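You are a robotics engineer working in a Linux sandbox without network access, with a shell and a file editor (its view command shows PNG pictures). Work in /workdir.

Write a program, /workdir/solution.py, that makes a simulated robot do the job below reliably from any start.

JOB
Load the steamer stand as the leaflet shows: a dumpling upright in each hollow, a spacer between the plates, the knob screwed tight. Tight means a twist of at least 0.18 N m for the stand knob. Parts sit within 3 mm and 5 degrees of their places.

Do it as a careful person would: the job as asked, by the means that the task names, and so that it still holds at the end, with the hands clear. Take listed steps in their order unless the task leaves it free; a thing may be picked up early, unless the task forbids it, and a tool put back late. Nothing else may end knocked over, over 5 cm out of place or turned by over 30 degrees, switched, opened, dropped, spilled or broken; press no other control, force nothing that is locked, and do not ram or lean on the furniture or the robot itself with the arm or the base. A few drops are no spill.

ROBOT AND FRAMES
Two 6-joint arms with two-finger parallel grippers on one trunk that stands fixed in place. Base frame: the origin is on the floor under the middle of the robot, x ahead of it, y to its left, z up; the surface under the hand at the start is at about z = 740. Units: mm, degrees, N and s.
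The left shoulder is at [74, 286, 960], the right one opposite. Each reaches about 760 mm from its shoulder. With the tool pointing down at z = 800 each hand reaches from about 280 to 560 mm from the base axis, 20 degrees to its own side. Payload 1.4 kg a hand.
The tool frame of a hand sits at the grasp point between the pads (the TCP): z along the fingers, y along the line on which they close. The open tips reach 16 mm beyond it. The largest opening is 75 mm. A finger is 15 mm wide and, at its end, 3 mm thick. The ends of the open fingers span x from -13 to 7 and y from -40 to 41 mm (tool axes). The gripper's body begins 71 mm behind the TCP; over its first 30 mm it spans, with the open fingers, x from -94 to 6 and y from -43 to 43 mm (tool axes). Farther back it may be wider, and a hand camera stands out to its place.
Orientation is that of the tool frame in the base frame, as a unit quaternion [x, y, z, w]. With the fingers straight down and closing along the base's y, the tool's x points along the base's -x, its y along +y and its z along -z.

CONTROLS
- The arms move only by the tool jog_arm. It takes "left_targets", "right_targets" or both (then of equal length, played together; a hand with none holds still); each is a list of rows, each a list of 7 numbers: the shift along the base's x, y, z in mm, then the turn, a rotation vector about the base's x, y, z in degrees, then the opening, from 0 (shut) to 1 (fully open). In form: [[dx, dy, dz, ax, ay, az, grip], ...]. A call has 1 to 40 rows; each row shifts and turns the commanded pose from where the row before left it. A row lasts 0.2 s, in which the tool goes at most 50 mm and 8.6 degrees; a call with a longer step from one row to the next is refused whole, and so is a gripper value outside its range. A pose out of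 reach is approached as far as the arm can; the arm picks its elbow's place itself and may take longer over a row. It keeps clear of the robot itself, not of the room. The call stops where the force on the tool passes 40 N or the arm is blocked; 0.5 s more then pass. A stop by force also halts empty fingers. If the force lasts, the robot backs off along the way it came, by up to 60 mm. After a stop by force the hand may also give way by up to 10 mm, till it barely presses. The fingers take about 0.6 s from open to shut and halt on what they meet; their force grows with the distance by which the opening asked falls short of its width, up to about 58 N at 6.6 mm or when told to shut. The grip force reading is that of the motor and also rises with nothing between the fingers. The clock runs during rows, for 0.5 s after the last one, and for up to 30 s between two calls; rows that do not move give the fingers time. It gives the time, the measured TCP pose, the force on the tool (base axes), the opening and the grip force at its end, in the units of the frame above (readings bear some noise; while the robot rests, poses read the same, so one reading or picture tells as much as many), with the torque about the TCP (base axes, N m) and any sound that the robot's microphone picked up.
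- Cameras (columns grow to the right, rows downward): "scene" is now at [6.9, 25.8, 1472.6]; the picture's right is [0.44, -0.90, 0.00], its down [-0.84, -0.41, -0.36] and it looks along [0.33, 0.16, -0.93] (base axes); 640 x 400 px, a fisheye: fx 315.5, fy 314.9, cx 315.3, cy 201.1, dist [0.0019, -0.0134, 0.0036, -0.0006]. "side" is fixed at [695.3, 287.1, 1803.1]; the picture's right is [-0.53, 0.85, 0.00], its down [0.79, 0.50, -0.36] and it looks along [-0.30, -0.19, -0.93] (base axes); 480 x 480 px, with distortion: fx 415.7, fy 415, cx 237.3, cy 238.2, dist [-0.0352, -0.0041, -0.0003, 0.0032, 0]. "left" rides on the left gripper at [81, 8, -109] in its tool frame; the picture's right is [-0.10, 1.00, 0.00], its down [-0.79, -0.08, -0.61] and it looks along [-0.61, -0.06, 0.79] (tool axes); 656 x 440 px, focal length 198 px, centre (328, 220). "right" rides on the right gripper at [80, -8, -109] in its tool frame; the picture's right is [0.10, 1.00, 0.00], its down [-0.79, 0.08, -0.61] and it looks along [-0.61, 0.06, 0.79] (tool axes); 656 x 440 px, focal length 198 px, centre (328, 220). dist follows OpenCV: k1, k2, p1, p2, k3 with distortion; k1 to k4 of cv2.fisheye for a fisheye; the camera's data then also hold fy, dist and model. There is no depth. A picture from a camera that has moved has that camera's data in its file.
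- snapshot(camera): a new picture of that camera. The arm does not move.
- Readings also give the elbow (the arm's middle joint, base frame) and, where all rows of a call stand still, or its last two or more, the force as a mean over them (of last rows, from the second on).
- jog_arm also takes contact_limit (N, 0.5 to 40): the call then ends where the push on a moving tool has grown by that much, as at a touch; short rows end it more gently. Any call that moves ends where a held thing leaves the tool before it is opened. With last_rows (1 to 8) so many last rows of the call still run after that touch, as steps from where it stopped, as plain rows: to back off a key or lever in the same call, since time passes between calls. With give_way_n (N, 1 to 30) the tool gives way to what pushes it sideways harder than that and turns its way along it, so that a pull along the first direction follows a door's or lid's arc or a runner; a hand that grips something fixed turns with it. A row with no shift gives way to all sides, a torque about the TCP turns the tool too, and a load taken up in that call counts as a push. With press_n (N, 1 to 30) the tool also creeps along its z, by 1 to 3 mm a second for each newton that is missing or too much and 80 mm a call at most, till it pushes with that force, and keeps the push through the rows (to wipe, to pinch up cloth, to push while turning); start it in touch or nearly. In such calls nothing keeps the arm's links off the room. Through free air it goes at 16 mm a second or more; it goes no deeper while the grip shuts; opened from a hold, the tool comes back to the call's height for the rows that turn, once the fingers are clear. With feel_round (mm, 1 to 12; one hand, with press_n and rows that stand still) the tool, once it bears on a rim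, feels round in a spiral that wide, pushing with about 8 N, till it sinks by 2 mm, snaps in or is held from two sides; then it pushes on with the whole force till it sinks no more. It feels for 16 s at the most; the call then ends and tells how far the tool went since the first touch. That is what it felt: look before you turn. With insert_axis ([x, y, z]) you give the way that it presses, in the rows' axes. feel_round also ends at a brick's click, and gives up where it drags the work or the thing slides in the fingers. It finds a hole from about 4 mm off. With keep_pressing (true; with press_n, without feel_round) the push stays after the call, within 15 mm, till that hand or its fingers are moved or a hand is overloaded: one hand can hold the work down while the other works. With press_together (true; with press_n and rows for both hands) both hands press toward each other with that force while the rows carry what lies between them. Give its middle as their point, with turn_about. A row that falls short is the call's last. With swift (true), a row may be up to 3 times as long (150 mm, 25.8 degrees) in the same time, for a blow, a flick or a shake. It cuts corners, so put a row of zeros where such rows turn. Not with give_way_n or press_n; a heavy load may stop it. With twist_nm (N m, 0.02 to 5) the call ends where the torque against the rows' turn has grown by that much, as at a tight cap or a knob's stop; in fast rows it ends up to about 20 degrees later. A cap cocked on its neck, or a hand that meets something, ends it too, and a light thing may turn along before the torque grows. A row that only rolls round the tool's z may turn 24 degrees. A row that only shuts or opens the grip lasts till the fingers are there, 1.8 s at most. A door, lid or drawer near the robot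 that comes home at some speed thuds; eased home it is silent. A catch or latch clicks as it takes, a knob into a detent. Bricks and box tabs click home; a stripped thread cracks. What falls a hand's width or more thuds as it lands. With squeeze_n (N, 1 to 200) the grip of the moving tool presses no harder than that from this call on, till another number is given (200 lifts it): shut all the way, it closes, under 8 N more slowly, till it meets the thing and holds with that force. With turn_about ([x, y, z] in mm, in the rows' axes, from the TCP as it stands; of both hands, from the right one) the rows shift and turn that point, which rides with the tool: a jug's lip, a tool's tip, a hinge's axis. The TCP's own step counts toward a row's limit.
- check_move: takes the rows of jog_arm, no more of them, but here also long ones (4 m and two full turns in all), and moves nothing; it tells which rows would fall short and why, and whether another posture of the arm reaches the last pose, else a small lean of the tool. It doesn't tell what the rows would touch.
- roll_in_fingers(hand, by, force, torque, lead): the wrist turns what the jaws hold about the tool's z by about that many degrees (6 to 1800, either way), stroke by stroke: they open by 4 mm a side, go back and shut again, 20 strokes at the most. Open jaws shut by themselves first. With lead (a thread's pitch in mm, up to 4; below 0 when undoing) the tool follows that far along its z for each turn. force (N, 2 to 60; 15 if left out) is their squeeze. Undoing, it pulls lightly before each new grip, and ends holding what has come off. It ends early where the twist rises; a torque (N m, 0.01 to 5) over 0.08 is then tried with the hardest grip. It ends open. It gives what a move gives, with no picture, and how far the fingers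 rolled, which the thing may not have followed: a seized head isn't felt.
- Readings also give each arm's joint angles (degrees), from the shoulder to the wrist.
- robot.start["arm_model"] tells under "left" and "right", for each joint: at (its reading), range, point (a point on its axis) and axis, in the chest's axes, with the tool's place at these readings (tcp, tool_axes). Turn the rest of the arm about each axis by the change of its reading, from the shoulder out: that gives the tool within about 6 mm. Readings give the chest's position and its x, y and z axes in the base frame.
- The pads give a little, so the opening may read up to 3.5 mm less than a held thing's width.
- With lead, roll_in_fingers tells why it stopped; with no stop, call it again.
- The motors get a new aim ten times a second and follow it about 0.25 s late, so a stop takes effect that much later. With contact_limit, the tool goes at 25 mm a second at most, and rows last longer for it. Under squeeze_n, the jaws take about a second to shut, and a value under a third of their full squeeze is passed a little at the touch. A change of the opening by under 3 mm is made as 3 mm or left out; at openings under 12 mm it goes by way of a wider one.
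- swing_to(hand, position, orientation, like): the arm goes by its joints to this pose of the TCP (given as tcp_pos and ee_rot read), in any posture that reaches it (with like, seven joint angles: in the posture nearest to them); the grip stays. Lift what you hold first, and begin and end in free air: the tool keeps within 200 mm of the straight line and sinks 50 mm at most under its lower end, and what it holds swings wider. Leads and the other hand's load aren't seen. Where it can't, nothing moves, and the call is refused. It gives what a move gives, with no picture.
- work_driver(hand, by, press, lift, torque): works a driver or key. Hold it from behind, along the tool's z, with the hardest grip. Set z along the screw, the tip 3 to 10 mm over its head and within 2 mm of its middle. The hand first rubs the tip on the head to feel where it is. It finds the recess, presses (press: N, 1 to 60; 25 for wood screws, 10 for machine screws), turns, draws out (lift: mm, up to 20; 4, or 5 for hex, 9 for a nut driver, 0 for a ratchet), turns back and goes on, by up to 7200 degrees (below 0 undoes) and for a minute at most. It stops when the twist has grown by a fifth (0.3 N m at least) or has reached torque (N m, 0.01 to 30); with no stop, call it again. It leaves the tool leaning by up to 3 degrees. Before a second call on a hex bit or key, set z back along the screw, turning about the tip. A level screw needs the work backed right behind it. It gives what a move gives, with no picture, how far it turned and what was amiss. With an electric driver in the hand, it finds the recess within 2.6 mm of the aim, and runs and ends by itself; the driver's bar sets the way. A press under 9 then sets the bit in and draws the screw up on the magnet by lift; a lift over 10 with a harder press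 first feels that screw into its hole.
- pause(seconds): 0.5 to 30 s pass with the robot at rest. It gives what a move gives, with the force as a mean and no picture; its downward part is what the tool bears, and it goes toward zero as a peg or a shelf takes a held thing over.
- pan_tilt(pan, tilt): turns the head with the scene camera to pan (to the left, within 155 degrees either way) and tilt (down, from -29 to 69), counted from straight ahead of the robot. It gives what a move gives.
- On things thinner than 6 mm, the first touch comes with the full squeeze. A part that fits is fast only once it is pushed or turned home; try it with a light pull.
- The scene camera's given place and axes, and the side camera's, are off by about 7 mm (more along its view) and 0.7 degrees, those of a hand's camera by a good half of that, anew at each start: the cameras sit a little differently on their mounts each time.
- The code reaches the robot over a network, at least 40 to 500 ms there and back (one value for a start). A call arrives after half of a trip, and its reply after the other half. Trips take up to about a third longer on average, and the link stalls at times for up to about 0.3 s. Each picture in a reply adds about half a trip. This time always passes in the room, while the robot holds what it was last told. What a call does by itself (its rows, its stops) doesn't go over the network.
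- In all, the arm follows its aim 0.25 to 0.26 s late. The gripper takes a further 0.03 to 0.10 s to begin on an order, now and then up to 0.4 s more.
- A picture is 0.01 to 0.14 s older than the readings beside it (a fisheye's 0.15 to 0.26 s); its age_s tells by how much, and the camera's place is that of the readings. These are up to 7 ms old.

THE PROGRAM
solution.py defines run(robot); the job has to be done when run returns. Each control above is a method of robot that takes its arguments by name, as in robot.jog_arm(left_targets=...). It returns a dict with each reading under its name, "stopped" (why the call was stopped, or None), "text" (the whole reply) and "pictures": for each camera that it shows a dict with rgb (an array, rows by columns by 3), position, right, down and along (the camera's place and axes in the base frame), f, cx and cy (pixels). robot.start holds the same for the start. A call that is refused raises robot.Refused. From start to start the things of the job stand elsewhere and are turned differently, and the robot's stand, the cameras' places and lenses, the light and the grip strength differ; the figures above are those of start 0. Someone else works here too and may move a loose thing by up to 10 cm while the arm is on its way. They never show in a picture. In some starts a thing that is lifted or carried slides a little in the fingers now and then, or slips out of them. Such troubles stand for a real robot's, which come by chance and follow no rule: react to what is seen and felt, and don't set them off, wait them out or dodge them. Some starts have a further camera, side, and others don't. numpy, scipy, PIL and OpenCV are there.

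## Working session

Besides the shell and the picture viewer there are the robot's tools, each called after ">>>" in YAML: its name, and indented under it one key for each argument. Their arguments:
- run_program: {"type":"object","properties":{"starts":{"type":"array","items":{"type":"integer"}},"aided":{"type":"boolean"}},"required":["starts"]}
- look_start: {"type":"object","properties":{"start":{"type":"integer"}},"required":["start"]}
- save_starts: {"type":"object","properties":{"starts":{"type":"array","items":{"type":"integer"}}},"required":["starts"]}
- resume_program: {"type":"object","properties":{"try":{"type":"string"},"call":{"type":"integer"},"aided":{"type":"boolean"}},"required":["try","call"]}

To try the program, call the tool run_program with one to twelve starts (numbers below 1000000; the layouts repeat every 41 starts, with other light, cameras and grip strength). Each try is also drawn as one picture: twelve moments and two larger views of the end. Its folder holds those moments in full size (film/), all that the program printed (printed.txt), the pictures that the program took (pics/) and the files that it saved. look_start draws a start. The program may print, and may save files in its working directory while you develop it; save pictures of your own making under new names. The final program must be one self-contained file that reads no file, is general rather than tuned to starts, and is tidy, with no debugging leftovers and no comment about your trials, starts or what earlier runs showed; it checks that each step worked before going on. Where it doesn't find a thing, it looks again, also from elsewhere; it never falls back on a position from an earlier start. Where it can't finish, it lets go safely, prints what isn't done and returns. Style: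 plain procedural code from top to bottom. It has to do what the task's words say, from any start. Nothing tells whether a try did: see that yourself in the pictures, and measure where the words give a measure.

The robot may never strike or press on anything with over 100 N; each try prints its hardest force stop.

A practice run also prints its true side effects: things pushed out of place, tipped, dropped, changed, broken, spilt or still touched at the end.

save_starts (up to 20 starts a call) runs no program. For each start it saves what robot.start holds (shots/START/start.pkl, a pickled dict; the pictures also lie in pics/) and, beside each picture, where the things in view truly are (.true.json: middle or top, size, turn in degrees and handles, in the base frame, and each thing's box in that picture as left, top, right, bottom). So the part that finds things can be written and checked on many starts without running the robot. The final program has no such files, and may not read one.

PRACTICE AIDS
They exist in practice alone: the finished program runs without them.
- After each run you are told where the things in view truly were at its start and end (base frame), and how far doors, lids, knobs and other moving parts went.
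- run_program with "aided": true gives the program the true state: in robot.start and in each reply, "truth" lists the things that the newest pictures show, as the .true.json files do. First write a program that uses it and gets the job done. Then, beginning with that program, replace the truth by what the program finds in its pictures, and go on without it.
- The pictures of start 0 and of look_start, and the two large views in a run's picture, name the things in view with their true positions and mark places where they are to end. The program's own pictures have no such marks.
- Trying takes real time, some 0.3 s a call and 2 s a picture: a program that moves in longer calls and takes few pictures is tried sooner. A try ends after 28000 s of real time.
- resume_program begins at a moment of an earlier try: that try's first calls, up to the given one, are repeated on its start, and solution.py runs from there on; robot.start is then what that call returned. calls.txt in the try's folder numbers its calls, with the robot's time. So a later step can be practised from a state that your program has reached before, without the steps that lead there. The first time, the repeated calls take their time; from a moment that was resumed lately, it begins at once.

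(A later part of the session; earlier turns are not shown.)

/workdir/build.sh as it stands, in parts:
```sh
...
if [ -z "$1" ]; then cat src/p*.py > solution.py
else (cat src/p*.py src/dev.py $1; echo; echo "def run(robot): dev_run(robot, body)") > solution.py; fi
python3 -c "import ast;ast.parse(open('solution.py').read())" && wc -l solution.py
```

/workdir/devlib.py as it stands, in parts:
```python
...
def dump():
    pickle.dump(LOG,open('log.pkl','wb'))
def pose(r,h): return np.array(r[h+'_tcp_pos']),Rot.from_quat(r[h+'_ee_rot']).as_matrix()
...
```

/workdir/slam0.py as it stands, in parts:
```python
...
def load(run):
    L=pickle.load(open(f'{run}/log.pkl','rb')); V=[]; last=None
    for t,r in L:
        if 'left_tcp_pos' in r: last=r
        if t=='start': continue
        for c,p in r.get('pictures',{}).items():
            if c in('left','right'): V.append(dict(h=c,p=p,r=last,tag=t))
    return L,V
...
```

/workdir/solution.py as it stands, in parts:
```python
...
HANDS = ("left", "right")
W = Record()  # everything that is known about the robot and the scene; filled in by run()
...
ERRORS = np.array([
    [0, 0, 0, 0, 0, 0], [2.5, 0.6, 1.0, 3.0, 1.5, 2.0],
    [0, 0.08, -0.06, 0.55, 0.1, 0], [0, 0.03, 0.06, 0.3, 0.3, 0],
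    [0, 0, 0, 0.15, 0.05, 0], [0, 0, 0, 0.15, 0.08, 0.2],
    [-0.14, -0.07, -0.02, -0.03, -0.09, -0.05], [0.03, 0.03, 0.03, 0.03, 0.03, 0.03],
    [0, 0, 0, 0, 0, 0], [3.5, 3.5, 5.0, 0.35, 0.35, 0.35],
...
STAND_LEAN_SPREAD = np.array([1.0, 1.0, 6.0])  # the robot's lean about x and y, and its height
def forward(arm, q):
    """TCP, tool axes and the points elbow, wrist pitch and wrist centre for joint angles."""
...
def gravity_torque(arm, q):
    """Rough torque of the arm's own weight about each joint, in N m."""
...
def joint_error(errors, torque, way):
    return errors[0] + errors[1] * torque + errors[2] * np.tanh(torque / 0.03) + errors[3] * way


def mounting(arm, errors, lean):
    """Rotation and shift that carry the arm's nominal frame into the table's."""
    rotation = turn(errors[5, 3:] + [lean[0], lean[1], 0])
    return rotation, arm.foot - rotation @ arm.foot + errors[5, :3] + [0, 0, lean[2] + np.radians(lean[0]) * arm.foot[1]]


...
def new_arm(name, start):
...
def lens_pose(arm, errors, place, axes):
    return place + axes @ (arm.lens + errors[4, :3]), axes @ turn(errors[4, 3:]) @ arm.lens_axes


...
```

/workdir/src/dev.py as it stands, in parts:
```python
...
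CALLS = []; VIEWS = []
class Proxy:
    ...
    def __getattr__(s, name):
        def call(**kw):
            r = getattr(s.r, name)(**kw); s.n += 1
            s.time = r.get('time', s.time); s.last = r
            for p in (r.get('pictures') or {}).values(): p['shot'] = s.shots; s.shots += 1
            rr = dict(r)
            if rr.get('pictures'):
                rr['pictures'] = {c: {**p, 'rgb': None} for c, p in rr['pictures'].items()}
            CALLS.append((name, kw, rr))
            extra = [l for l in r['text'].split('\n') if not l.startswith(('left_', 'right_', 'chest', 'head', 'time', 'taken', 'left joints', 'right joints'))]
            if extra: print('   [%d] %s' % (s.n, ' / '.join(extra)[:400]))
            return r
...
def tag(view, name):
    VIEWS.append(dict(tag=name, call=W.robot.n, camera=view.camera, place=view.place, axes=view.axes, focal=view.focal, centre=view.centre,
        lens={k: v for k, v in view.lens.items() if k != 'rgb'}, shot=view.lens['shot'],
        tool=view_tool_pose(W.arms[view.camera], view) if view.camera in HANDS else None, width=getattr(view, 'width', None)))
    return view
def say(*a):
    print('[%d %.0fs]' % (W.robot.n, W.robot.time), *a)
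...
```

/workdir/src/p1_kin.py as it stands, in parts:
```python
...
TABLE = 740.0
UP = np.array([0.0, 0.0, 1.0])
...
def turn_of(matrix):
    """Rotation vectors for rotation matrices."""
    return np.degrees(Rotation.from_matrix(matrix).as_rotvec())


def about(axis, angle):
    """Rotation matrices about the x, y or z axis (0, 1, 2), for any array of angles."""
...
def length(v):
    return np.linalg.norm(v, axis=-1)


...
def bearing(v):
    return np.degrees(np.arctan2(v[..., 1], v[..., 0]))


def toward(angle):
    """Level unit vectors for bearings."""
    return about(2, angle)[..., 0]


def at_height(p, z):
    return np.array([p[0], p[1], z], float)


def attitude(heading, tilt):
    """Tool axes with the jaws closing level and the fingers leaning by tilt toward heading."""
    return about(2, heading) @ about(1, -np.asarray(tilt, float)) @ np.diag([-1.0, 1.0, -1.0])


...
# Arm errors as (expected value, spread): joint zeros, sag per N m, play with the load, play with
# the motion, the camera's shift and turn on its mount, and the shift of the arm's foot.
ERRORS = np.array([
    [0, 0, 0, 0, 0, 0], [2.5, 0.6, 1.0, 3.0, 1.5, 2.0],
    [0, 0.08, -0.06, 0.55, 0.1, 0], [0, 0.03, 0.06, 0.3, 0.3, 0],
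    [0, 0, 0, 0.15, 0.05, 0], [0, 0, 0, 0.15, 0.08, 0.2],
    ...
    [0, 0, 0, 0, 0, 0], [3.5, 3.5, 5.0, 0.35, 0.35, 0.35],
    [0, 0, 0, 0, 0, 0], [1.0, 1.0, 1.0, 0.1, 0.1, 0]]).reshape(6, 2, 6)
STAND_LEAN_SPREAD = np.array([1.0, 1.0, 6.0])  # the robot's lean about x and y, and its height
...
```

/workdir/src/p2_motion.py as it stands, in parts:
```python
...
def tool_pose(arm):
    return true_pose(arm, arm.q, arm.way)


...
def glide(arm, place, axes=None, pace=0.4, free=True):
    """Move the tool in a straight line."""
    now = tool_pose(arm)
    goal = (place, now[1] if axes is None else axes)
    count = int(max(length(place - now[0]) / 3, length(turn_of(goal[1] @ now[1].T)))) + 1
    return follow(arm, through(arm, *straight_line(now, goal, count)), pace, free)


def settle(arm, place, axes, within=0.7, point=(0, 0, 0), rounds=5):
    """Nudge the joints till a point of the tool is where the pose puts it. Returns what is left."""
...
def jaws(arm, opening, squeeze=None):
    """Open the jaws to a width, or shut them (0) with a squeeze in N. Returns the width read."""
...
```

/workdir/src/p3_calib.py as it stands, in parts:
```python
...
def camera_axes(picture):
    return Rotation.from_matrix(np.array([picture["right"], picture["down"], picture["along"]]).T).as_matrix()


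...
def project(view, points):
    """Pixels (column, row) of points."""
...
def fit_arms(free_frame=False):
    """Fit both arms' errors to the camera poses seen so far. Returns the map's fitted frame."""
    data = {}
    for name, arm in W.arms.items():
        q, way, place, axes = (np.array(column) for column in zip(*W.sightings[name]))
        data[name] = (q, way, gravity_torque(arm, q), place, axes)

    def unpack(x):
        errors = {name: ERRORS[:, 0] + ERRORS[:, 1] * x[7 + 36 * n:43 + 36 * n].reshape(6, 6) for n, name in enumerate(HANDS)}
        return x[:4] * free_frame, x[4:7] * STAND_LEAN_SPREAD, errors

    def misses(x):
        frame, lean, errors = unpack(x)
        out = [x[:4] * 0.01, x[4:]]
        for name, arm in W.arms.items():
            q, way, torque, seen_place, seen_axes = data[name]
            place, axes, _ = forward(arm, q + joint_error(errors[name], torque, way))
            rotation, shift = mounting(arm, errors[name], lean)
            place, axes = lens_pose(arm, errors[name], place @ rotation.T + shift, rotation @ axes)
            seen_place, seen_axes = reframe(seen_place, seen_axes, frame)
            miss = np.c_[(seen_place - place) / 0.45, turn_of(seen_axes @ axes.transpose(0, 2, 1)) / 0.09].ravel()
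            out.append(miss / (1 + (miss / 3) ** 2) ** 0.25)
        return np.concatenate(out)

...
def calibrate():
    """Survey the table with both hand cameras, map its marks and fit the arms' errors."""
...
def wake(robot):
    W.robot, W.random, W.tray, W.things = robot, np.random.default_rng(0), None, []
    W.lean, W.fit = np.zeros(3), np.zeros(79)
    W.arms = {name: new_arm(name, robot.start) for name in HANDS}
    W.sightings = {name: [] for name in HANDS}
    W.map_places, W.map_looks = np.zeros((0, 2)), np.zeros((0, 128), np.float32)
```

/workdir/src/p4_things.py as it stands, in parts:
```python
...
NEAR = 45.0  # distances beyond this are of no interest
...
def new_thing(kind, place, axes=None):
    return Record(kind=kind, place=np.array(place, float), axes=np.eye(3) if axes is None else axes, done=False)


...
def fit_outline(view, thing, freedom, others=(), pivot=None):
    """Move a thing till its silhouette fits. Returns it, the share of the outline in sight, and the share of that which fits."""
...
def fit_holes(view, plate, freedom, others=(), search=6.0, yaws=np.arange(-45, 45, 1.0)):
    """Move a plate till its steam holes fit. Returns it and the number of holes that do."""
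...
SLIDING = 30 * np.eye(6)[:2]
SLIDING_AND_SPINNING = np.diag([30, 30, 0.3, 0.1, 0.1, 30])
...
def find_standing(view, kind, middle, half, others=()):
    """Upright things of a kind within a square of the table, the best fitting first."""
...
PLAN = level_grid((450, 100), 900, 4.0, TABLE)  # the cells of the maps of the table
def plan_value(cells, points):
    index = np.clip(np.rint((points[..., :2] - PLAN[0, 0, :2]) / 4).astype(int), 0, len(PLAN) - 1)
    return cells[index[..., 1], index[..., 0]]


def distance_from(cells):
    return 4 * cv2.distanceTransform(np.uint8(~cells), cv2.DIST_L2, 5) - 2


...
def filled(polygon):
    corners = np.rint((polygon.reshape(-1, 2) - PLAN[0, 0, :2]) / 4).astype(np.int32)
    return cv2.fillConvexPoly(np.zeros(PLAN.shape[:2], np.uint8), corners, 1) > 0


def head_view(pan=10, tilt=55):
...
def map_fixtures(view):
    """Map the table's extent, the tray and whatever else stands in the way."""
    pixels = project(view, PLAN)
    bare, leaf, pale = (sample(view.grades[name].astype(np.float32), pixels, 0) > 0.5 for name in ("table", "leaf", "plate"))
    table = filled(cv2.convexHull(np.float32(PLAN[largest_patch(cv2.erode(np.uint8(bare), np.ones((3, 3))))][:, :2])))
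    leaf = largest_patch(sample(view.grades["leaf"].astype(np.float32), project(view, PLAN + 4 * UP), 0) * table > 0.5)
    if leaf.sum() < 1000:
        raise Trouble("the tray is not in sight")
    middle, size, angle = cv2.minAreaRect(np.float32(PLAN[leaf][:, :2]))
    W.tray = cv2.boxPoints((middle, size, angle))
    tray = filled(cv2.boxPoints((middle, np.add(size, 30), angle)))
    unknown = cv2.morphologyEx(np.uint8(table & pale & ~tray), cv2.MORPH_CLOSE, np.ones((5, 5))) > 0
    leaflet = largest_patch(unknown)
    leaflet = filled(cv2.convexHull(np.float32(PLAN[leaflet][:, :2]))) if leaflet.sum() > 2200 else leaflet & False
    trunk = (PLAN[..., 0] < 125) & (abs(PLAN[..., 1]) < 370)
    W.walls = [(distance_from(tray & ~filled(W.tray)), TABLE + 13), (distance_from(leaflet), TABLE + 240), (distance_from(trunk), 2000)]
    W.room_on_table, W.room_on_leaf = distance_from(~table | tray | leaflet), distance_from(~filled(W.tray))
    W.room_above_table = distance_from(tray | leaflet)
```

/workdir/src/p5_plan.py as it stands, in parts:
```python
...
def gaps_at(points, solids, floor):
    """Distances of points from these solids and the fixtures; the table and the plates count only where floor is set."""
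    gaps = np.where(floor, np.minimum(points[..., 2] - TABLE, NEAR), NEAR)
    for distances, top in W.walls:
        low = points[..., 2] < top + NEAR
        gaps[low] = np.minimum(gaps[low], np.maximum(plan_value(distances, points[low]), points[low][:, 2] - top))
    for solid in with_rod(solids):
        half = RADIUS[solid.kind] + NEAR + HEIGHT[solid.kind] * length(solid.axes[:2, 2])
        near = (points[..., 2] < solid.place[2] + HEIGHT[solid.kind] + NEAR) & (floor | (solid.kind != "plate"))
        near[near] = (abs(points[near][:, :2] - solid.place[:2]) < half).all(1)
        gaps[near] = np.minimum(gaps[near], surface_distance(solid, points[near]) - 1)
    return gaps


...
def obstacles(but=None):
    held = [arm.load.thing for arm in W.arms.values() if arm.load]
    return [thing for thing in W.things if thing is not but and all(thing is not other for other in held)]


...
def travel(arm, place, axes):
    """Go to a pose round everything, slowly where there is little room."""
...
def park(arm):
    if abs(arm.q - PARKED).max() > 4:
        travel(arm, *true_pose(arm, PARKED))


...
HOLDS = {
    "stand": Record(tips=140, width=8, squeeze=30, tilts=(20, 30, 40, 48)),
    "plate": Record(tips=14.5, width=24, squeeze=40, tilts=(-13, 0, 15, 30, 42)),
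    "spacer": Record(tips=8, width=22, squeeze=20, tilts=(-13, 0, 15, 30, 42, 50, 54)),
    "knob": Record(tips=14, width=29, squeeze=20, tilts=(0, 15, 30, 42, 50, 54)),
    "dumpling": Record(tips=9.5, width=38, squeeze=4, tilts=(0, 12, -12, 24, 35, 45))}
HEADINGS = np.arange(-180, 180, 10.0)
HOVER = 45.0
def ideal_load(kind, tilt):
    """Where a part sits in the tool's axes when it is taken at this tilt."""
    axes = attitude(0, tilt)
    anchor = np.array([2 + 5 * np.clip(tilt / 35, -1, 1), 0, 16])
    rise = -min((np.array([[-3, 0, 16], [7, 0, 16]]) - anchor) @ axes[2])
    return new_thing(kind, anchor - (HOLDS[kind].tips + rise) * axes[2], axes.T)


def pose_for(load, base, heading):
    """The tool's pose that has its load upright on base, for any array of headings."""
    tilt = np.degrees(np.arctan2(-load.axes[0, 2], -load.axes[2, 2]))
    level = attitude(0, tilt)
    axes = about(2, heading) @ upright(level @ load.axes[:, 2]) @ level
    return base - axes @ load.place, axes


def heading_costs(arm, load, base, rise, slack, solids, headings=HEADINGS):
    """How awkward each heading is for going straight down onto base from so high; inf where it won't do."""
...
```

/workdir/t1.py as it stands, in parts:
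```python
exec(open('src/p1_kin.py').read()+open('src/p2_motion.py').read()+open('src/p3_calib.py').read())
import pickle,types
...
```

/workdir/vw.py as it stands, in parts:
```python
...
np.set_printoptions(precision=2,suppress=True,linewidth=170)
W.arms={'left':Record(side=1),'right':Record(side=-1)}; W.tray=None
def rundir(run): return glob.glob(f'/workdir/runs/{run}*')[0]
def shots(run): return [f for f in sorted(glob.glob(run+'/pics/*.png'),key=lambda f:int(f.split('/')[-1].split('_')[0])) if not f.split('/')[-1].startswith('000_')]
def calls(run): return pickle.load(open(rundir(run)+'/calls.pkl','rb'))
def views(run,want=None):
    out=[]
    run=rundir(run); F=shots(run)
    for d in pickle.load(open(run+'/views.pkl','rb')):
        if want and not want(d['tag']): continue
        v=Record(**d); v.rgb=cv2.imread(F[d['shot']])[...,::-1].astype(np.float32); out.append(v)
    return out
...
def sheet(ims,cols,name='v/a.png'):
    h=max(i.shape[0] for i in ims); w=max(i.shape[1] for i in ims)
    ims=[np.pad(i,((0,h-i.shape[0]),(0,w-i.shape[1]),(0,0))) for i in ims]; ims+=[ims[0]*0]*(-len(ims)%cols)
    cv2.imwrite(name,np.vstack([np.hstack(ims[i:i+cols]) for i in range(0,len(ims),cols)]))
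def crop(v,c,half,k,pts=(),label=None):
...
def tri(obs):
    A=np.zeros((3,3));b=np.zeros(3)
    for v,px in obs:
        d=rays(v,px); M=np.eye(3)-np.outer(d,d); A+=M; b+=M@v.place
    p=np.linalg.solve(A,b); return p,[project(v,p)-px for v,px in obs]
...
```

View /workdir/v/a.png

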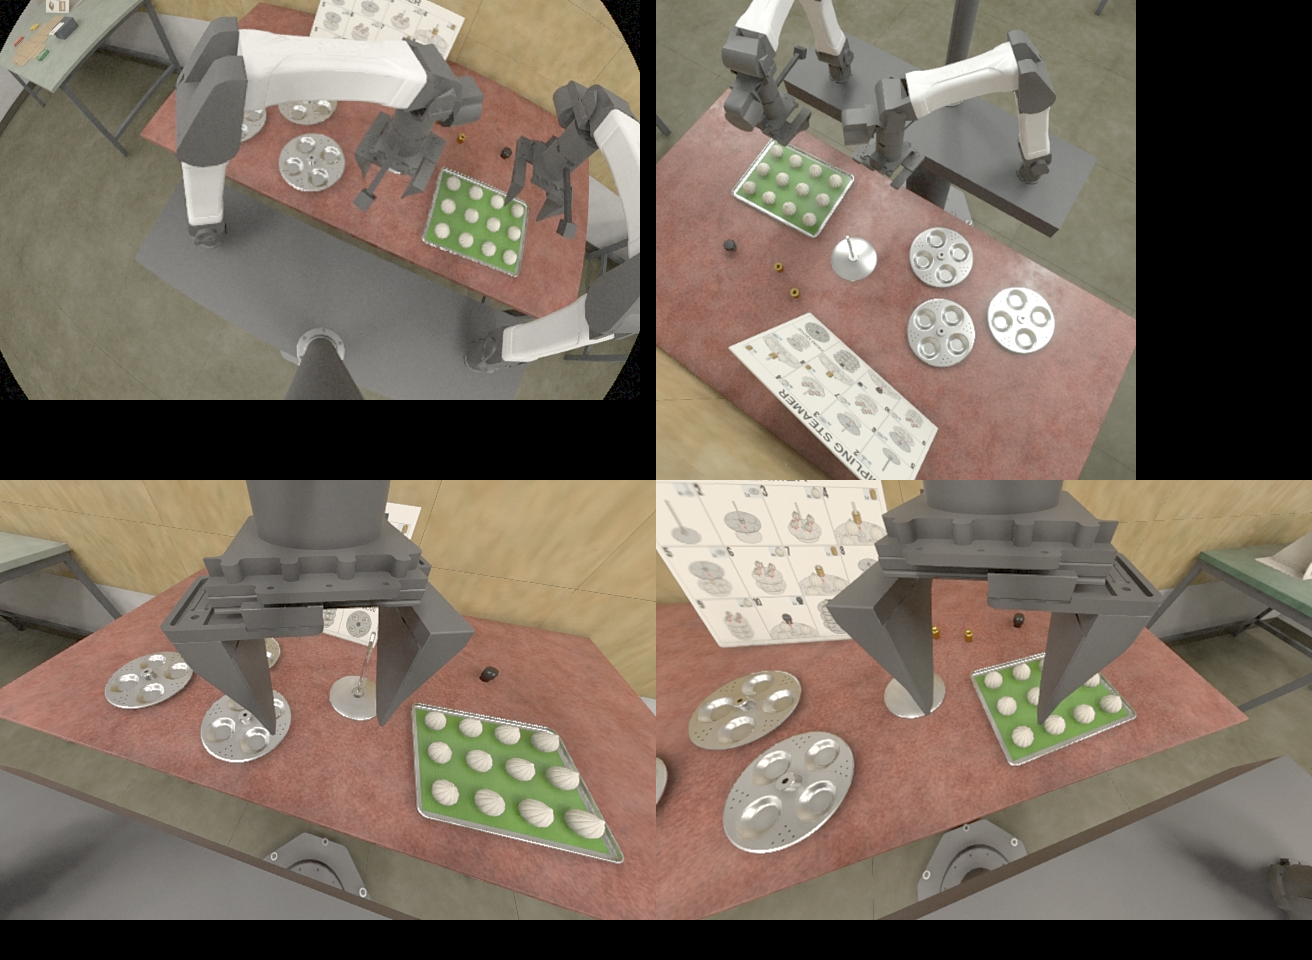

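```bash
cd /workdir && cat > g2.py <<'E'
from vw import *
def mk(p):
    return Record(camera='scene',tag='',call='',rgb=p['rgb'].astype('f4'),lens=p,focal=np.array([p['f'],p.get('fy',p['f'])]),centre=np.array([p['cx'],p['cy']])-.5,place=np.array(p['position'],float),axes=camera_axes(p))
S=pickle.load(open('shots/0/start.pkl','rb')); a,b=mk(S['pictures']['scene']),mk(S['pictures']['side'])
for n,p,q in (('front left',(178,185),(401,228)),('back left',(135,258),(441,159))): print(n,tri([(a,np.array(p,float)),(b,np.array(q,float))]))
ims=[]
for s in (4,6,7,8,9,10):
    S=pickle.load(open(f'shots/{s}/start.pkl','rb'))
    if 'side' not in S['pictures']: continue
    v=mk(S['pictures']['side']); box=np.array([[x,y,z] for x in (-60,180) for y in (-420,420) for z in (893,833)]+[[180,y,z] for y in range(-400,420,40) for z in (893,833)],float)
    v.rgb=255*(v.rgb/255)**.7; ims.append(crop(v,project(v,np.array([100,100,870.])),150,2,[project(v,box)]))
sheet(ims[:2],2)
import json
for s in range(25):
    T={}
    for f in glob.glob(f'shots/{s}/pics/*.true.json'):
        for t in json.load(open(f))['things']: T[(t['name'],tuple(t['centre']))]=1
    g=lambda n:np.array([c for m,c in T if m==n])
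    d=g('rice dumpling'); print(s,'dump x',d[:,0].min(),'y',d[:,1].min(),d[:,1].max(),'plate x',g('steamer plate')[:,0].min(),'stand',g('steamer stand')[0,:2],'spacer reach',[int(min(np.hypot(c[0]-60,c[1]-300),np.hypot(c[0]-60,c[1]+300))) for c in g('brass spacer')])
E
python3 g2.py
```

```text
front left (array([128.93, 433.73, 831.81]), [array([4.47, 0.15]), array([ 4.58, -0.77])])
back left (array([-75.05, 425.11, 866.15]), [array([-1.29, -0.02]), array([-1.24,  0.37])])
0 dump x 315.0 y -356.0 -144.0 plate x 346.0 stand [475.  20.] spacer reach [627, 570]
1 dump x 365.0 y -300.0 -92.0 plate x 395.0 stand [531.  56.] spacer reach [704, 641]
2 dump x 330.0 y -382.0 -177.0 plate x 410.0 stand [545.  21.] spacer reach [666, 679]
3 dump x 366.0 y -192.0 15.0 plate x 396.0 stand [573. 194.] spacer reach [648, 591]
4 dump x 199.0 y -146.0 64.0 plate x 246.0 stand [373. 244.] spacer reach [492, 459]
5 dump x 305.0 y -158.0 48.0 plate x 348.0 stand [493. 194.] spacer reach [610, 555]
6 dump x 296.0 y -343.0 -134.0 plate x 346.0 stand [483.  22.] spacer reach [598, 550]
7 dump x 294.0 y -282.0 -74.0 plate x 383.0 stand [486.  96.] spacer reach [597, 607]
8 dump x 274.0 y -274.0 -67.0 plate x 271.0 stand [468.  92.] spacer reach [587, 590]
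9 dump x 365.0 y -130.0 75.0 plate x 396.0 stand [515. 225.] spacer reach [602, 679]
10 dump x 227.0 y -188.0 17.0 plate x 296.0 stand [456. 175.] spacer reach [503, 610]
11 dump x 298.0 y -352.0 -147.0 plate x 335.0 stand [538.  66.] spacer reach [474, 547]
12 dump x 305.0 y -234.0 -25.0 plate x 346.0 stand [487. 166.] spacer reach [630, 574]
13 dump x 329.0 y -297.0 -88.0 plate x 384.0 stand [578. 107.] spacer reach [607, 557]
14 dump x 393.0 y -244.0 -33.0 plate x 446.0 stand [606. 183.] spacer reach [576, 695]
15 dump x 335.0 y -197.0 16.0 plate x 414.0 stand [522. 154.] spacer reach [673, 578]
16 dump x 342.0 y -249.0 -44.0 plate x 396.0 stand [528. 138.] spacer reach [652, 543]
17 dump x 243.0 y -220.0 -10.0 plate x 291.0 stand [475. 164.] spacer reach [519, 613]
18 dump x 351.0 y -193.0 11.0 plate x 399.0 stand [497. 171.] spacer reach [590, 637]
19 dump x 344.0 y -195.0 10.0 plate x 396.0 stand [502. 147.] spacer reach [621, 539]
20 dump x 301.0 y -335.0 -128.0 plate x 337.0 stand [420.  32.] spacer reach [553, 578]
21 dump x 292.0 y -187.0 22.0 plate x 341.0 stand [431. 165.] spacer reach [640, 531]
22 dump x 309.0 y -201.0 7.0 plate x 350.0 stand [434. 151.] spacer reach [601, 561]
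23 dump x 299.0 y -246.0 -36.0 plate x 338.0 stand [422. 125.] spacer reach [651, 545]
24 dump x 395.0 y -294.0 -84.0 plate x 446.0 stand [591.  83.] spacer reach [727, 662]
```

View /workdir/v/a.png

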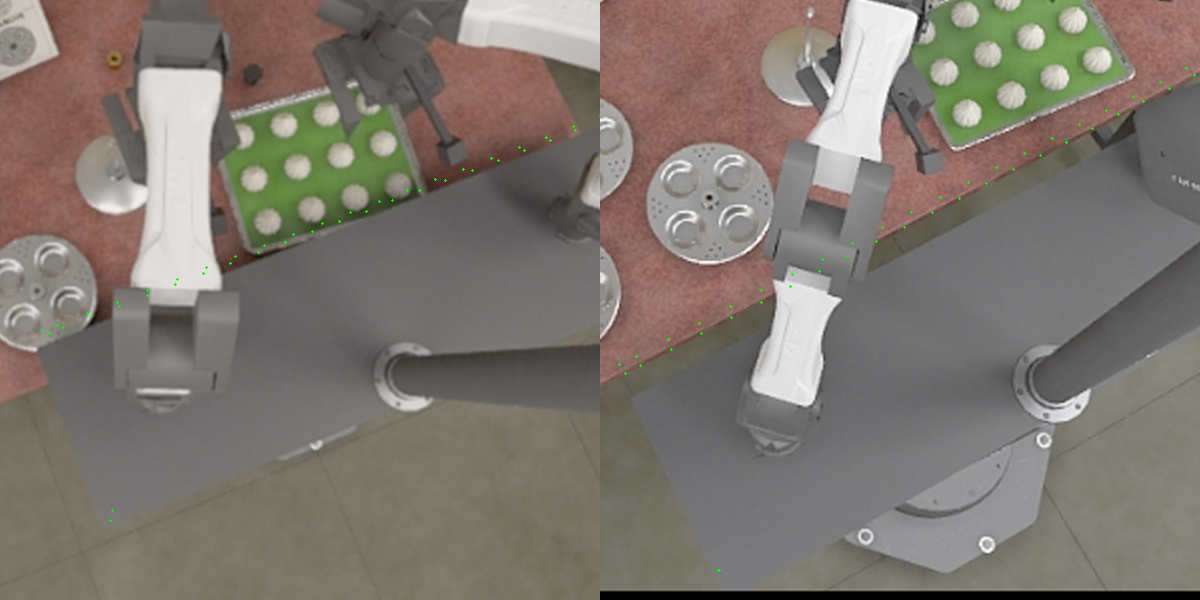

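```bash
cd /workdir && cat > g2.py <<'E'
from vw import *
v=views('009')[0]
print(turn_of(v.axes@camera_axes(v.lens).T), v.place-v.lens['position'])
C=calls('009'); print(C[0][2]['arm_model']['left'])
print(open(rundir('009')+'/printed.txt').read()[:700])
import json
for s in (4,6,7):
    S=pickle.load(open(f'shots/{s}/start.pkl','rb')); print(S['chest position'],S['chest axes'],S['arm_model']['left']['point'][0],S['arm_model']['right']['point'][0])
v.rgb=255*(v.rgb/255)**.6
box=np.array([[160,y,875] for y in range(-420,421,30)],float)
cv2.imwrite('v/a.png',crop(v,np.array([320,200.]),320,2,[project(v,box)])[700:1040])
E
python3 g2.py
```

```text
[ 0.74  0.05 -2.07] [  7.14   1.51 -10.7 ]
{'at': [46.39, 20.93, 0.0, 83.93, 75.01, 90.38, 45.59], 'range': [[-148.0, 173.0], [-88.0, 118.0], [0.0, 0.0], [2.0, 175.0], [-88.0, 88.0], [2.0, 178.0], [-118.0, 118.0]], 'point': [[60.0, 300.0, -40.9], [73.8, 285.5, 0.0], [73.8, 285.5, 0.0], [138.8, 217.2, 246.6], [312.8, 34.6, 241.7], [340.2, 5.9, 167.8], [313.2, 34.6, 132.4]], 'axis': [[0.0, 0.0, -1.0], [0.724, 0.6898, 0.0], [0.0, 0.0, 0.0], [0.724, 0.6898, 0.0], [0.724, 0.6898, 0.0], [0.6898, -0.724, 0.0023], [-0.0064, -0.0029, 1.0]], 'slides': [False, False, False, False, False, False, False], 'tcp': [270.0, 35.6, 1.1], 'tool_axes': [[-0.9999, 0.0139, -0.0064], [0.0139, 0.9999, 0.003], [0.0064, 0.0029, -1.0]]}
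[40 89s] [ 0.06 -1.24  1.08] 20225 [9, 9]
[[ 3.17  0.68 -0.37 -3.1   1.04 -2.67]
 [-4.95  1.02  0.4   0.2   0.03  0.05]] [[-2.56  0.76  0.62  2.3   0.9  -1.47]
 [-1.94  0.49  8.14 -0.23  0.02 -0.05]]
[43 102s] head 1.2725190017337988 [  7.14   1.51 -10.7 ]
[46 107s] plate glide err [-2.17  0.26 -2.32] settled 0.49 in 1 vision moved it [0.23 0.31 0.23] drift [0.14 0.23 0.1 ]
[53 113s] plate glide err [-2.1  -0.24 -2.3 ] settled 0.71 in 5 vision moved it [ 0.02 -0.96  0.79] drift [ 0.05 -0.66  0.45]
[60 119s] plate glide err [-1.52  1.62 -1.16] settled 0.43 in 5 vision moved it [-0.6   1.32 -0.97] drift [-0.22  0.46 -0.45]
[67 126s] plate glide err [-0.74 -0.28 -1.67] settled 0.72 in 5 vision 
[0.1, -0.0, 960.0] [[1.0, 0.0004, 0.0], [-0.0004, 1.0, 0.0], [0.0, 0.0, 1.0]] [60.0, 300.0, -40.9] [60.0, -300.0, -40.9]
[-0.1, -0.0, 960.0] [[1.0, 0.0, 0.0], [0.0, 1.0, 0.0], [0.0, 0.0, 1.0]] [60.0, 300.0, -40.9] [60.0, -300.0, -40.9]
[0.1, 0.1, 960.0] [[1.0, 0.0, 0.0], [0.0, 1.0, 0.0], [0.0, 0.0, 1.0]] [60.0, 300.0, -40.9] [60.0, -300.0, -40.9]
```

View /workdir/v/a.png

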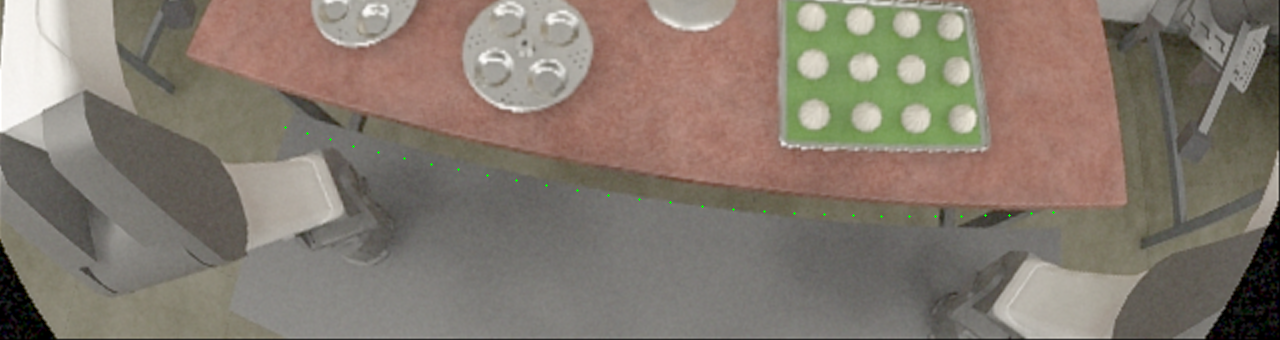

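```bash
cd /workdir && cat > g2.py <<'E'
from vw import *
v=views('009')[0]; v.rgb=255*(v.rgb/255)**.55
ims=[]
for y in (300,-300):
    ring=lambda c:np.array([c+36*toward(a) for a in range(0,360,20)])
    c=np.array([60,y,880.]); c2=about(2,-2.6)@c
    ims.append(crop(v,project(v,c),45,6,[project(v,np.vstack([ring(c),[c+UP*z for z in range(0,90,10)]])),project(v,np.vstack([ring(c2),[c2+UP*z for z in range(0,90,10)]]))]))
sheet(ims,2)
E
python3 g2.py
```

```text
(no output)
```

View /workdir/v/a.png

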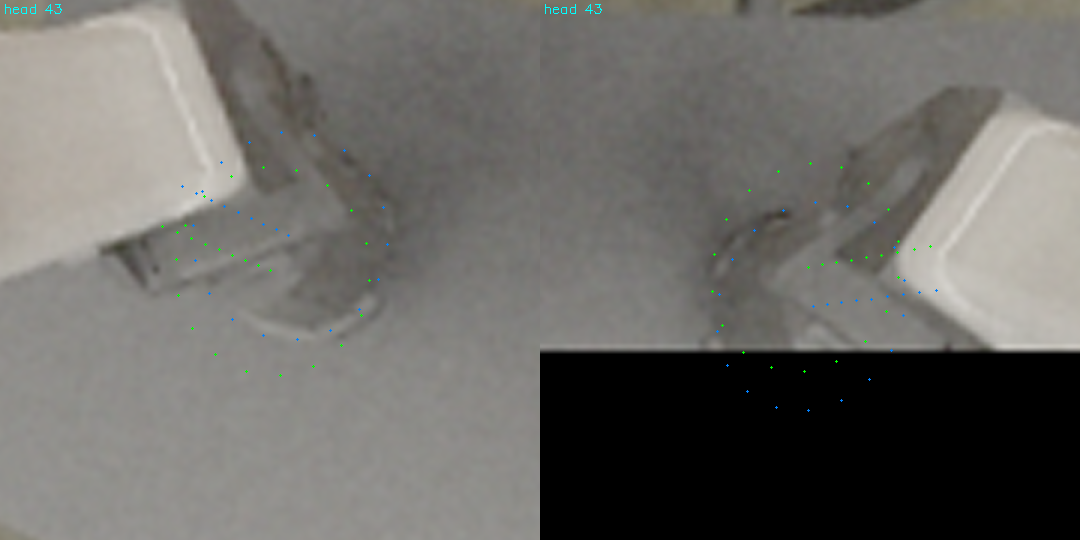

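```bash
cd /workdir && cat > rp.py <<'E'
"""replay(run, upto): run that try's own solution.py on its recorded replies; returns its globals"""
import pickle,glob,cv2,numpy as np,io,contextlib,os
class Stop(BaseException): pass
class Replay:
    class Refused(Exception): pass
    def __init__(s,d,upto):
        s.C=pickle.load(open(d+'/calls.pkl','rb')); s.start=s.C[0][2]; s.k=0; s.upto=upto
        s.F=[f for f in sorted(glob.glob(d+'/pics/*.png'),key=lambda f:int(f.split('/')[-1].split('_')[0])) if not f.split('/')[-1].startswith('000_')]
    def __getattr__(s,name):
        def call(**kw):
            s.k+=1
            if s.k>s.upto or s.k>=len(s.C): raise Stop()
            n,k,r=s.C[s.k]
            if n!=name: print('replay diverges at',s.k,n,name); raise Stop()
            if r=='refused': raise s.Refused(k.get('why',''))
            r=dict(r)
            if r.get('pictures'): r['pictures']={c:{**p,'rgb':cv2.imread(s.F[p['shot']])[...,::-1].copy()} for c,p in r['pictures'].items()}
            return r
        return call
def replay(run,upto=10**9,quiet=True,src=None,patch=None):
    d=glob.glob(f'/workdir/runs/{run}*')[0]; G={}
    exec(compile(open(src or d+'/solution.py').read(),src or d+'/solution.py','exec'),G)
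    if patch: patch(G)
    try:
        with contextlib.redirect_stdout(io.StringIO()) if quiet else contextlib.nullcontext(): G['run'](Replay(d,upto))
    except Stop as e:
        tb=e.__traceback__; G['frames']={}
        while tb: G['frames'][tb.tb_frame.f_code.co_name]=tb.tb_frame.f_locals; tb=tb.tb_next
    return G
E
cat > g2.py <<'E'
from rp import *
G=replay('009'); W=G['W']; pickle.dump(W.sightings,open('sight9.pkl','wb')); print([len(s) for s in W.sightings.values()],W.lean)
for a in W.arms.values(): print(a.errors)
E
time python3 g2.py
cat > fit1.py <<'E'
from vw import *
S=pickle.load(open('sight9.pkl','rb')); st=calls('009')[0][2]; W.lean=np.zeros(3)
for h in HANDS:
    arm=new_arm(h,st); q,way,P,A=(np.array(c) for c in zip(*S[h])); tau=gravity_torque(arm,q)
    # truth frame: plate (357.5,201.9)->(346,215), rot +2.58, scale 1/1.005
    R=about(2,2.58); P=(P-[357.5,201.9,740])@R.T/1.005+[346,215,740]; A=R@A
    def model(x,terms):
        e=ERRORS[:,0]+ERRORS[:,1]*x[:36].reshape(6,6); y=x[36:].reshape(-1,6); dq=joint_error(e,tau,way)
        if 'gain' in terms: dq=dq+y[1]*.03*(q-q.mean(0))
        if 'sin' in terms: dq=dq+y[1]*np.sin(np.radians(q))+y[2]*np.cos(np.radians(q))
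        p,a,_=forward(arm,q+dq)
        if 'foot' in terms: e=e.copy(); e[5,:3]+=y[0,3:]*15
        r,s=mounting(arm,e,y[0,:3]*STAND_LEAN_SPREAD); p,a=lens_pose(arm,e,p@r.T+s,r@a)
        return np.c_[(P-p)/.45,turn_of(A@a.transpose(0,2,1))/.09],e,y
    for terms in ([],['foot'],['gain'],['sin'],['gain','foot']):
        r=least_squares(lambda x:np.r_[model(x,terms)[0].ravel(),x],np.zeros(54)); m,e,y=model(r.x,terms)
        print(h,terms,'cost %.0f'%(2*r.cost),'rms',(m.std(0)*([.45]*3+[.09]*3)),'zero',e[0],'foot',e[5,:3],'lean',y[0,:3]*STAND_LEAN_SPREAD, y[1]*3 if 'gain' in terms else '')
E
python3 fit1.py
```

```text
[24, 25] [ 0.15 -1.25 -0.45]
[[ 3.21  0.83  0.02 -3.49  0.98 -2.62]
 [ 0.    0.03 -0.05  0.26  0.16  0.  ]
 [ 0.    0.    0.    0.07  0.05 -0.02]
 [-0.13 -0.05 -0.02 -0.02 -0.06 -0.04]
 [-5.07  1.14 -0.66  0.2  -0.01  0.05]
 [ 0.26 -1.03  1.41  0.14  0.03  0.  ]]
[[-2.55  0.93 -0.17  3.15  0.9  -1.45]
 [ 0.    0.04 -0.04  0.45  0.1   0.  ]
 [ 0.    0.    0.    0.01  0.1   0.01]
 [-0.17 -0.09 -0.02 -0.03 -0.1  -0.03]
 [-1.62  0.45  8.67 -0.24 -0.03 -0.05]
 [ 0.44  1.3  -1.42 -0.29 -0.04  0.  ]]
left [] cost 277 rms [0.26 0.42 0.3  0.07 0.09 0.07] zero [ 0.7   0.11  0.57 -3.62  0.98 -2.54] foot [-12.83  -1.54  -0.03] lean [ 0.35 -1.21 -1.14] 
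left ['foot'] cost 91 rms [0.21 0.35 0.24 0.07 0.08 0.07] zero [ 0.61  0.43  0.11 -3.6   0.98 -2.63] foot [-14.35  -1.7   -0.97] lean [ 0.38 -1.13 -0.15] 
left ['gain'] cost 265 rms [0.26 0.42 0.31 0.07 0.08 0.08] zero [ 0.71 -0.08  0.93 -3.67  0.99 -2.54] foot [-12.55  -1.64  -0.03] lean [ 0.35 -1.19 -1.19] [ 0.17 -0.39 -0.06  0.24 -0.79  0.05]
left ['sin'] cost 264 rms [0.27 0.41 0.31 0.06 0.08 0.08] zero [ 0.79 -0.29  0.94 -3.73  1.51 -2.52] foot [-12.56  -1.62  -0.03] lean [ 0.34 -1.2  -1.08] 
left ['gain', 'foot'] cost 78 rms [0.2  0.36 0.21 0.06 0.07 0.07] zero [ 0.61  0.2   0.26 -3.56  0.97 -2.63] foot [-14.8   -1.51  -1.24] lean [ 0.37 -1.13 -0.2 ] [-0.17 -0.86 -0.02  0.18 -0.75  0.05]
right [] cost 233 rms [0.31 0.39 0.29 0.07 0.05 0.06] zero [ 0.03  0.89 -0.45  3.07  0.87 -1.45] foot [11.33  3.36 -0.13] lean [-0.14 -1.18 -4.67] 
right ['foot'] cost 79 rms [0.34 0.3  0.21 0.07 0.05 0.06] zero [ 0.01  0.62 -0.16  3.03  0.87 -1.47] foot [12.48  3.89 -4.58] lean [-0.13 -1.23 -0.73] 
right ['gain'] cost 216 rms [0.27 0.38 0.31 0.06 0.05 0.08] zero [ 0.03  0.52 -0.44  3.17  0.87 -1.44] foot [10.69  3.15 -0.14] lean [-0.14 -1.21 -4.96] [-0.36 -0.92 -0.08 -0.09  0.02 -0.04]
right ['sin'] cost 211 rms [0.26 0.36 0.27 0.06 0.05 0.08] zero [ 0.17  0.58 -0.37  3.09  1.13 -1.5 ] foot [10.55  3.2  -0.14] lean [-0.13 -1.2  -4.95] 
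right ['gain', 'foot'] cost 73 rms [0.3  0.31 0.23 0.07 0.05 0.06] zero [ 0.01  0.33  0.06  3.07  0.87 -1.46] foot [12.27  3.78 -4.78] lean [-0.13 -1.23 -0.76] [-0.11 -0.62 -0.16 -0.05 -0.02 -0.02]
real	0m33.025s
user	0m33.129s
sys	0m2.519s
```

```bash
cd /workdir
python3 - <<'E'
s=open('src/p1_kin.py').read()
s=s.replace("[2.5, 0.6, 1.0, 3.0, 1.5, 2.0]","[0.6, 0.6, 0.8, 3.5, 2.0, 2.5]").replace("[1.0, 1.0, 1.0, 0.1, 0.1, 0]","[15, 10, 8, 0.1, 0.1, 0]")
s=s.replace("[0, 0.08, -0.06, 0.55, 0.1, 0]","[0, 0.06, -0.05, 0.45, 0.1, 0]")
s=s.replace("the camera's shift and turn on its mount, and the shift of the arm's foot.","the camera's shift and turn on its mount, and the shift and lean of the arm's foot.")
open('src/p1_kin.py','w').write(s)
s=open('src/p3_calib.py').read()
s=s.replace('''            place, axes = lens_pose(arm, errors[name], place @ rotation.T + shift, rotation @ axes)
''','''            out.append((place @ rotation.T + shift - read).mean(0)[:2] / 5 * free_frame)
            place, axes = lens_pose(arm, errors[name], place @ rotation.T + shift, rotation @ axes)
''').replace("data[name] = (q, way, gravity_torque(arm, q), place, axes)","data[name] = (q, way, gravity_torque(arm, q), forward(arm, q)[0], place, axes)").replace("q, way, torque, seen_place, seen_axes = data[name]","q, way, torque, read, seen_place, seen_axes = data[name]")
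open('src/p3_calib.py','w').write(s)
s=open('src/p4_things.py').read()
a=s.index("    trunk = (PLAN"); b=s.index("    W.room_on_table")
s=s[:a]+'''    crossbar = (PLAN[..., 0] < 166) & (abs(PLAN[..., 1]) < 430)
    shoulders = np.minimum(*(length((PLAN - arm.foot)[..., :2]) for arm in W.arms.values())) < 65
    W.walls = [(distance_from(tray & ~filled(W.tray)), 0, TABLE + 13), (distance_from(leaflet), 0, TABLE + 240),
               (distance_from(crossbar), 805, 882), (distance_from(shoulders), 805, 1010)]
'''+s[b:]
open('src/p4_things.py','w').write(s)
s=open('src/p5_plan.py').read()
s=s.replace('''    for distances, top in W.walls:
        low = points[..., 2] < top + NEAR
        gaps[low] = np.minimum(gaps[low], np.maximum(plan_value(distances, points[low]), points[low][:, 2] - top))
''','''    for distances, bottom, top in W.walls:
        off = abs(points[..., 2] - (bottom + top) / 2) - (top - bottom) / 2
        near = off < NEAR
        gaps[near] = np.minimum(gaps[near], np.maximum(plan_value(distances, points[near]), off[near]))
''')
s=s.replace("tilts=(0, 12, -12, 24, 35, 45)","tilts=(0, 12, -12, 24, -24, 35, 45)").replace('"plate": Record(tips=14.5, width=24, squeeze=40, tilts=(-13, 0,','"plate": Record(tips=14.5, width=24, squeeze=40, tilts=(-13, -20, 0,')
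open('src/p5_plan.py','w').write(s)
s=open('vw.py').read()
s=s.replace("Record(side=1)","Record(side=1,foot=np.array([60,300,960.]))").replace("Record(side=-1)","Record(side=-1,foot=np.array([60,-300,960.]))")
open('vw.py','w').write(s)
s=open('src/dev.py').read()
s=s.replace("            r = getattr(s.r, name)(**kw); s.n += 1\n","""            s.n += 1
            try: r = getattr(s.r, name)(**kw)
            except s.Refused as e:
                CALLS.append((name, {**kw, 'why': str(e)}, 'refused')); print('   [%d] refused %s' % (s.n, e)); raise
""")
s+='''_look = look
def look(arm):
    import inspect
    return tag(_look(arm), inspect.stack()[1].function)
'''
open('src/dev.py','w').write(s)
E
cat > ex3.py <<'E'
def spot(view,thing):
    others=obstacles(thing)
    found,seen,fits=fit_outline(view,thing,SLIDING,others); n=0
    if thing.kind=='plate': found,n=fit_holes(view,found,SLIDING_AND_SPINNING,others); found.place[2]=thing.place[2]
    say('spot',thing.kind,found.place,found.place-thing.place,'%.2f %.2f'%(seen,fits),n,'doubt %.2f'%view.doubt); thing.place,thing.axes=found.place,found.axes
def err(arm,place,axes,msg):
    p,a=tool_pose(arm); say(msg,p-place,turn_of(a@axes.T),'F',arm.force)
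def come_down(arm,place,axes):
    glide(arm,place+14*UP,axes); err(arm,place+14*UP,axes,'pre'); glide(arm,place,axes,.15); err(arm,place,axes,'down'); settle(arm,place,axes,1.0); err(arm,place,axes,'settled')
def in_tool(arm,thing,tool):
    l=new_thing(thing.kind,(thing.place-tool[0])@tool[1],tool[1].T@thing.axes); l.thing=thing; return l
def best(arm,load,base,rise,solids):
    c=heading_costs(arm,load,base,rise,14,solids); return HEADINGS[np.argmin(c)],c.min()
def weigh(arm,msg):
    r=W.robot.pause(seconds=1); say(msg,{k:v for k,v in r.items() if arm.name in k and ('force' in k or 'torque' in k or 'width' in k)})
def take(arm,thing,tilt,heading=None):
    hold=HOLDS[thing.kind]; load=ideal_load(thing.kind,tilt); jaws(arm,hold.width+(14 if thing.kind!='stand' else 30))
    if heading is None: heading,c=best(arm,load,thing.place,HOVER,obstacles(thing)); say('heading',heading,c)
    place,axes=pose_for(load,thing.place,heading); travel(arm,place+HOVER*UP,axes); err(arm,place+HOVER*UP,axes,'hover')
    spot(look(arm),thing); place,axes=pose_for(load,thing.place,heading); come_down(arm,place,axes)
    say('width',jaws(arm,0,hold.squeeze)); arm.load=in_tool(arm,thing,tool_pose(arm)); arm.load.place[1]=load.place[1]; look(arm); weigh(arm,'gripped')
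    glide(arm,place+25*UP,axes,.3); err(arm,place+25*UP,axes,'lifted'); weigh(arm,'lifted'); return heading
def held_pose(arm,view):
    t=new_thing(arm.load.kind,view.tool[0]+view.tool[1]@arm.load.place,view.tool[1]@arm.load.axes)
    f,n=fit_holes(view,t,np.diag([5,5,5,5,5,5.]),yaws=np.arange(-8,9.)); l=in_tool(arm,f,view.tool); l.thing=arm.load.thing
    say('in hand',n,l.place-arm.load.place,turn_of(l.axes@arm.load.axes.T),'doubt %.2f'%view.doubt); arm.load=l
def body(robot):
    wake(robot); calibrate(); L,R=W.arms['left'],W.arms['right']
    print(L.errors[[0,4,5]],R.errors[[0,4,5]],W.lean,sep='\n')
    v=tag(head_view(),'head'); map_fixtures(v)
    for k in ('stand','plate','spacer','knob','dumpling'):
        F=find_standing(v,k,(500,100),600); W.things+=F; say(k,[f.place[:2].round().tolist() for f in F[:4]],len(F))
    st=W.things[0]; h=take(L,st,30); look(L)
    goal=np.array([345,20,740.]); place,axes=pose_for(L.load,goal,bearing(goal-L.foot)); travel(L,place+25*UP,axes); look(L); come_down(L,place,axes)
    jaws(L,40); L.load=None; st.place=goal; glide(L,place+60*UP,axes); spot(look(L),st)
    pl=min((t for t in W.things if t.kind=='plate'),key=lambda t:length(t.place-goal))
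    take(L,pl,-13); held_pose(L,look(L))
    # underside, seen by the right hand
    travel(L,np.array([360,140,1000.]),attitude(-60,-13)); held_pose(L,look(L)); 
    c=tool_pose(L); glide(L,np.array([390,100,1020.]),attitude(-50,30)); held_pose(L,look(L))
    travel(R,np.array([400,-130,880.]),attitude(60,45)); look(R); glide(R,np.array([400,-120,900.]),attitude(62,75)); look(R); glide(R,np.array([400,-130,880.]),attitude(60,45)); park(R)
    glide(L,*c)
    h,c=best(L,L.load,at_height(st.place,763),160,[t for t in obstacles()]); say('thread heading',h,c)
    place,axes=pose_for(L.load,at_height(st.place,925),h); travel(L,place,axes); held_pose(L,look(L))
    place,axes=pose_for(L.load,at_height(st.place,914),h); glide(L,place,axes,.15); err(L,place,axes,'over'); settle(L,place,axes,.5,L.load.place,8); err(L,place,axes,'settled'); held_pose(L,look(L))
    for z in (905,895,875,840,800,770,763):
        place,axes=pose_for(L.load,at_height(st.place,z),h); glide(L,place,axes,.15,False); err(L,place,axes,'z %d'%z)
        if z in (895,840,763): held_pose(L,look(L))
    jaws(L,38); L.load=None; pl.place=at_height(st.place,763); glide(L,place+170*UP,axes,.3); v=look(L); f,n=fit_holes(v,pl,np.diag([5,5,5,5,5,30.])); say(f.place,turn_of(f.axes),n)
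    print(L.trailing)
E
./build.sh ex3.py
```

```text
1248 solution.py
```

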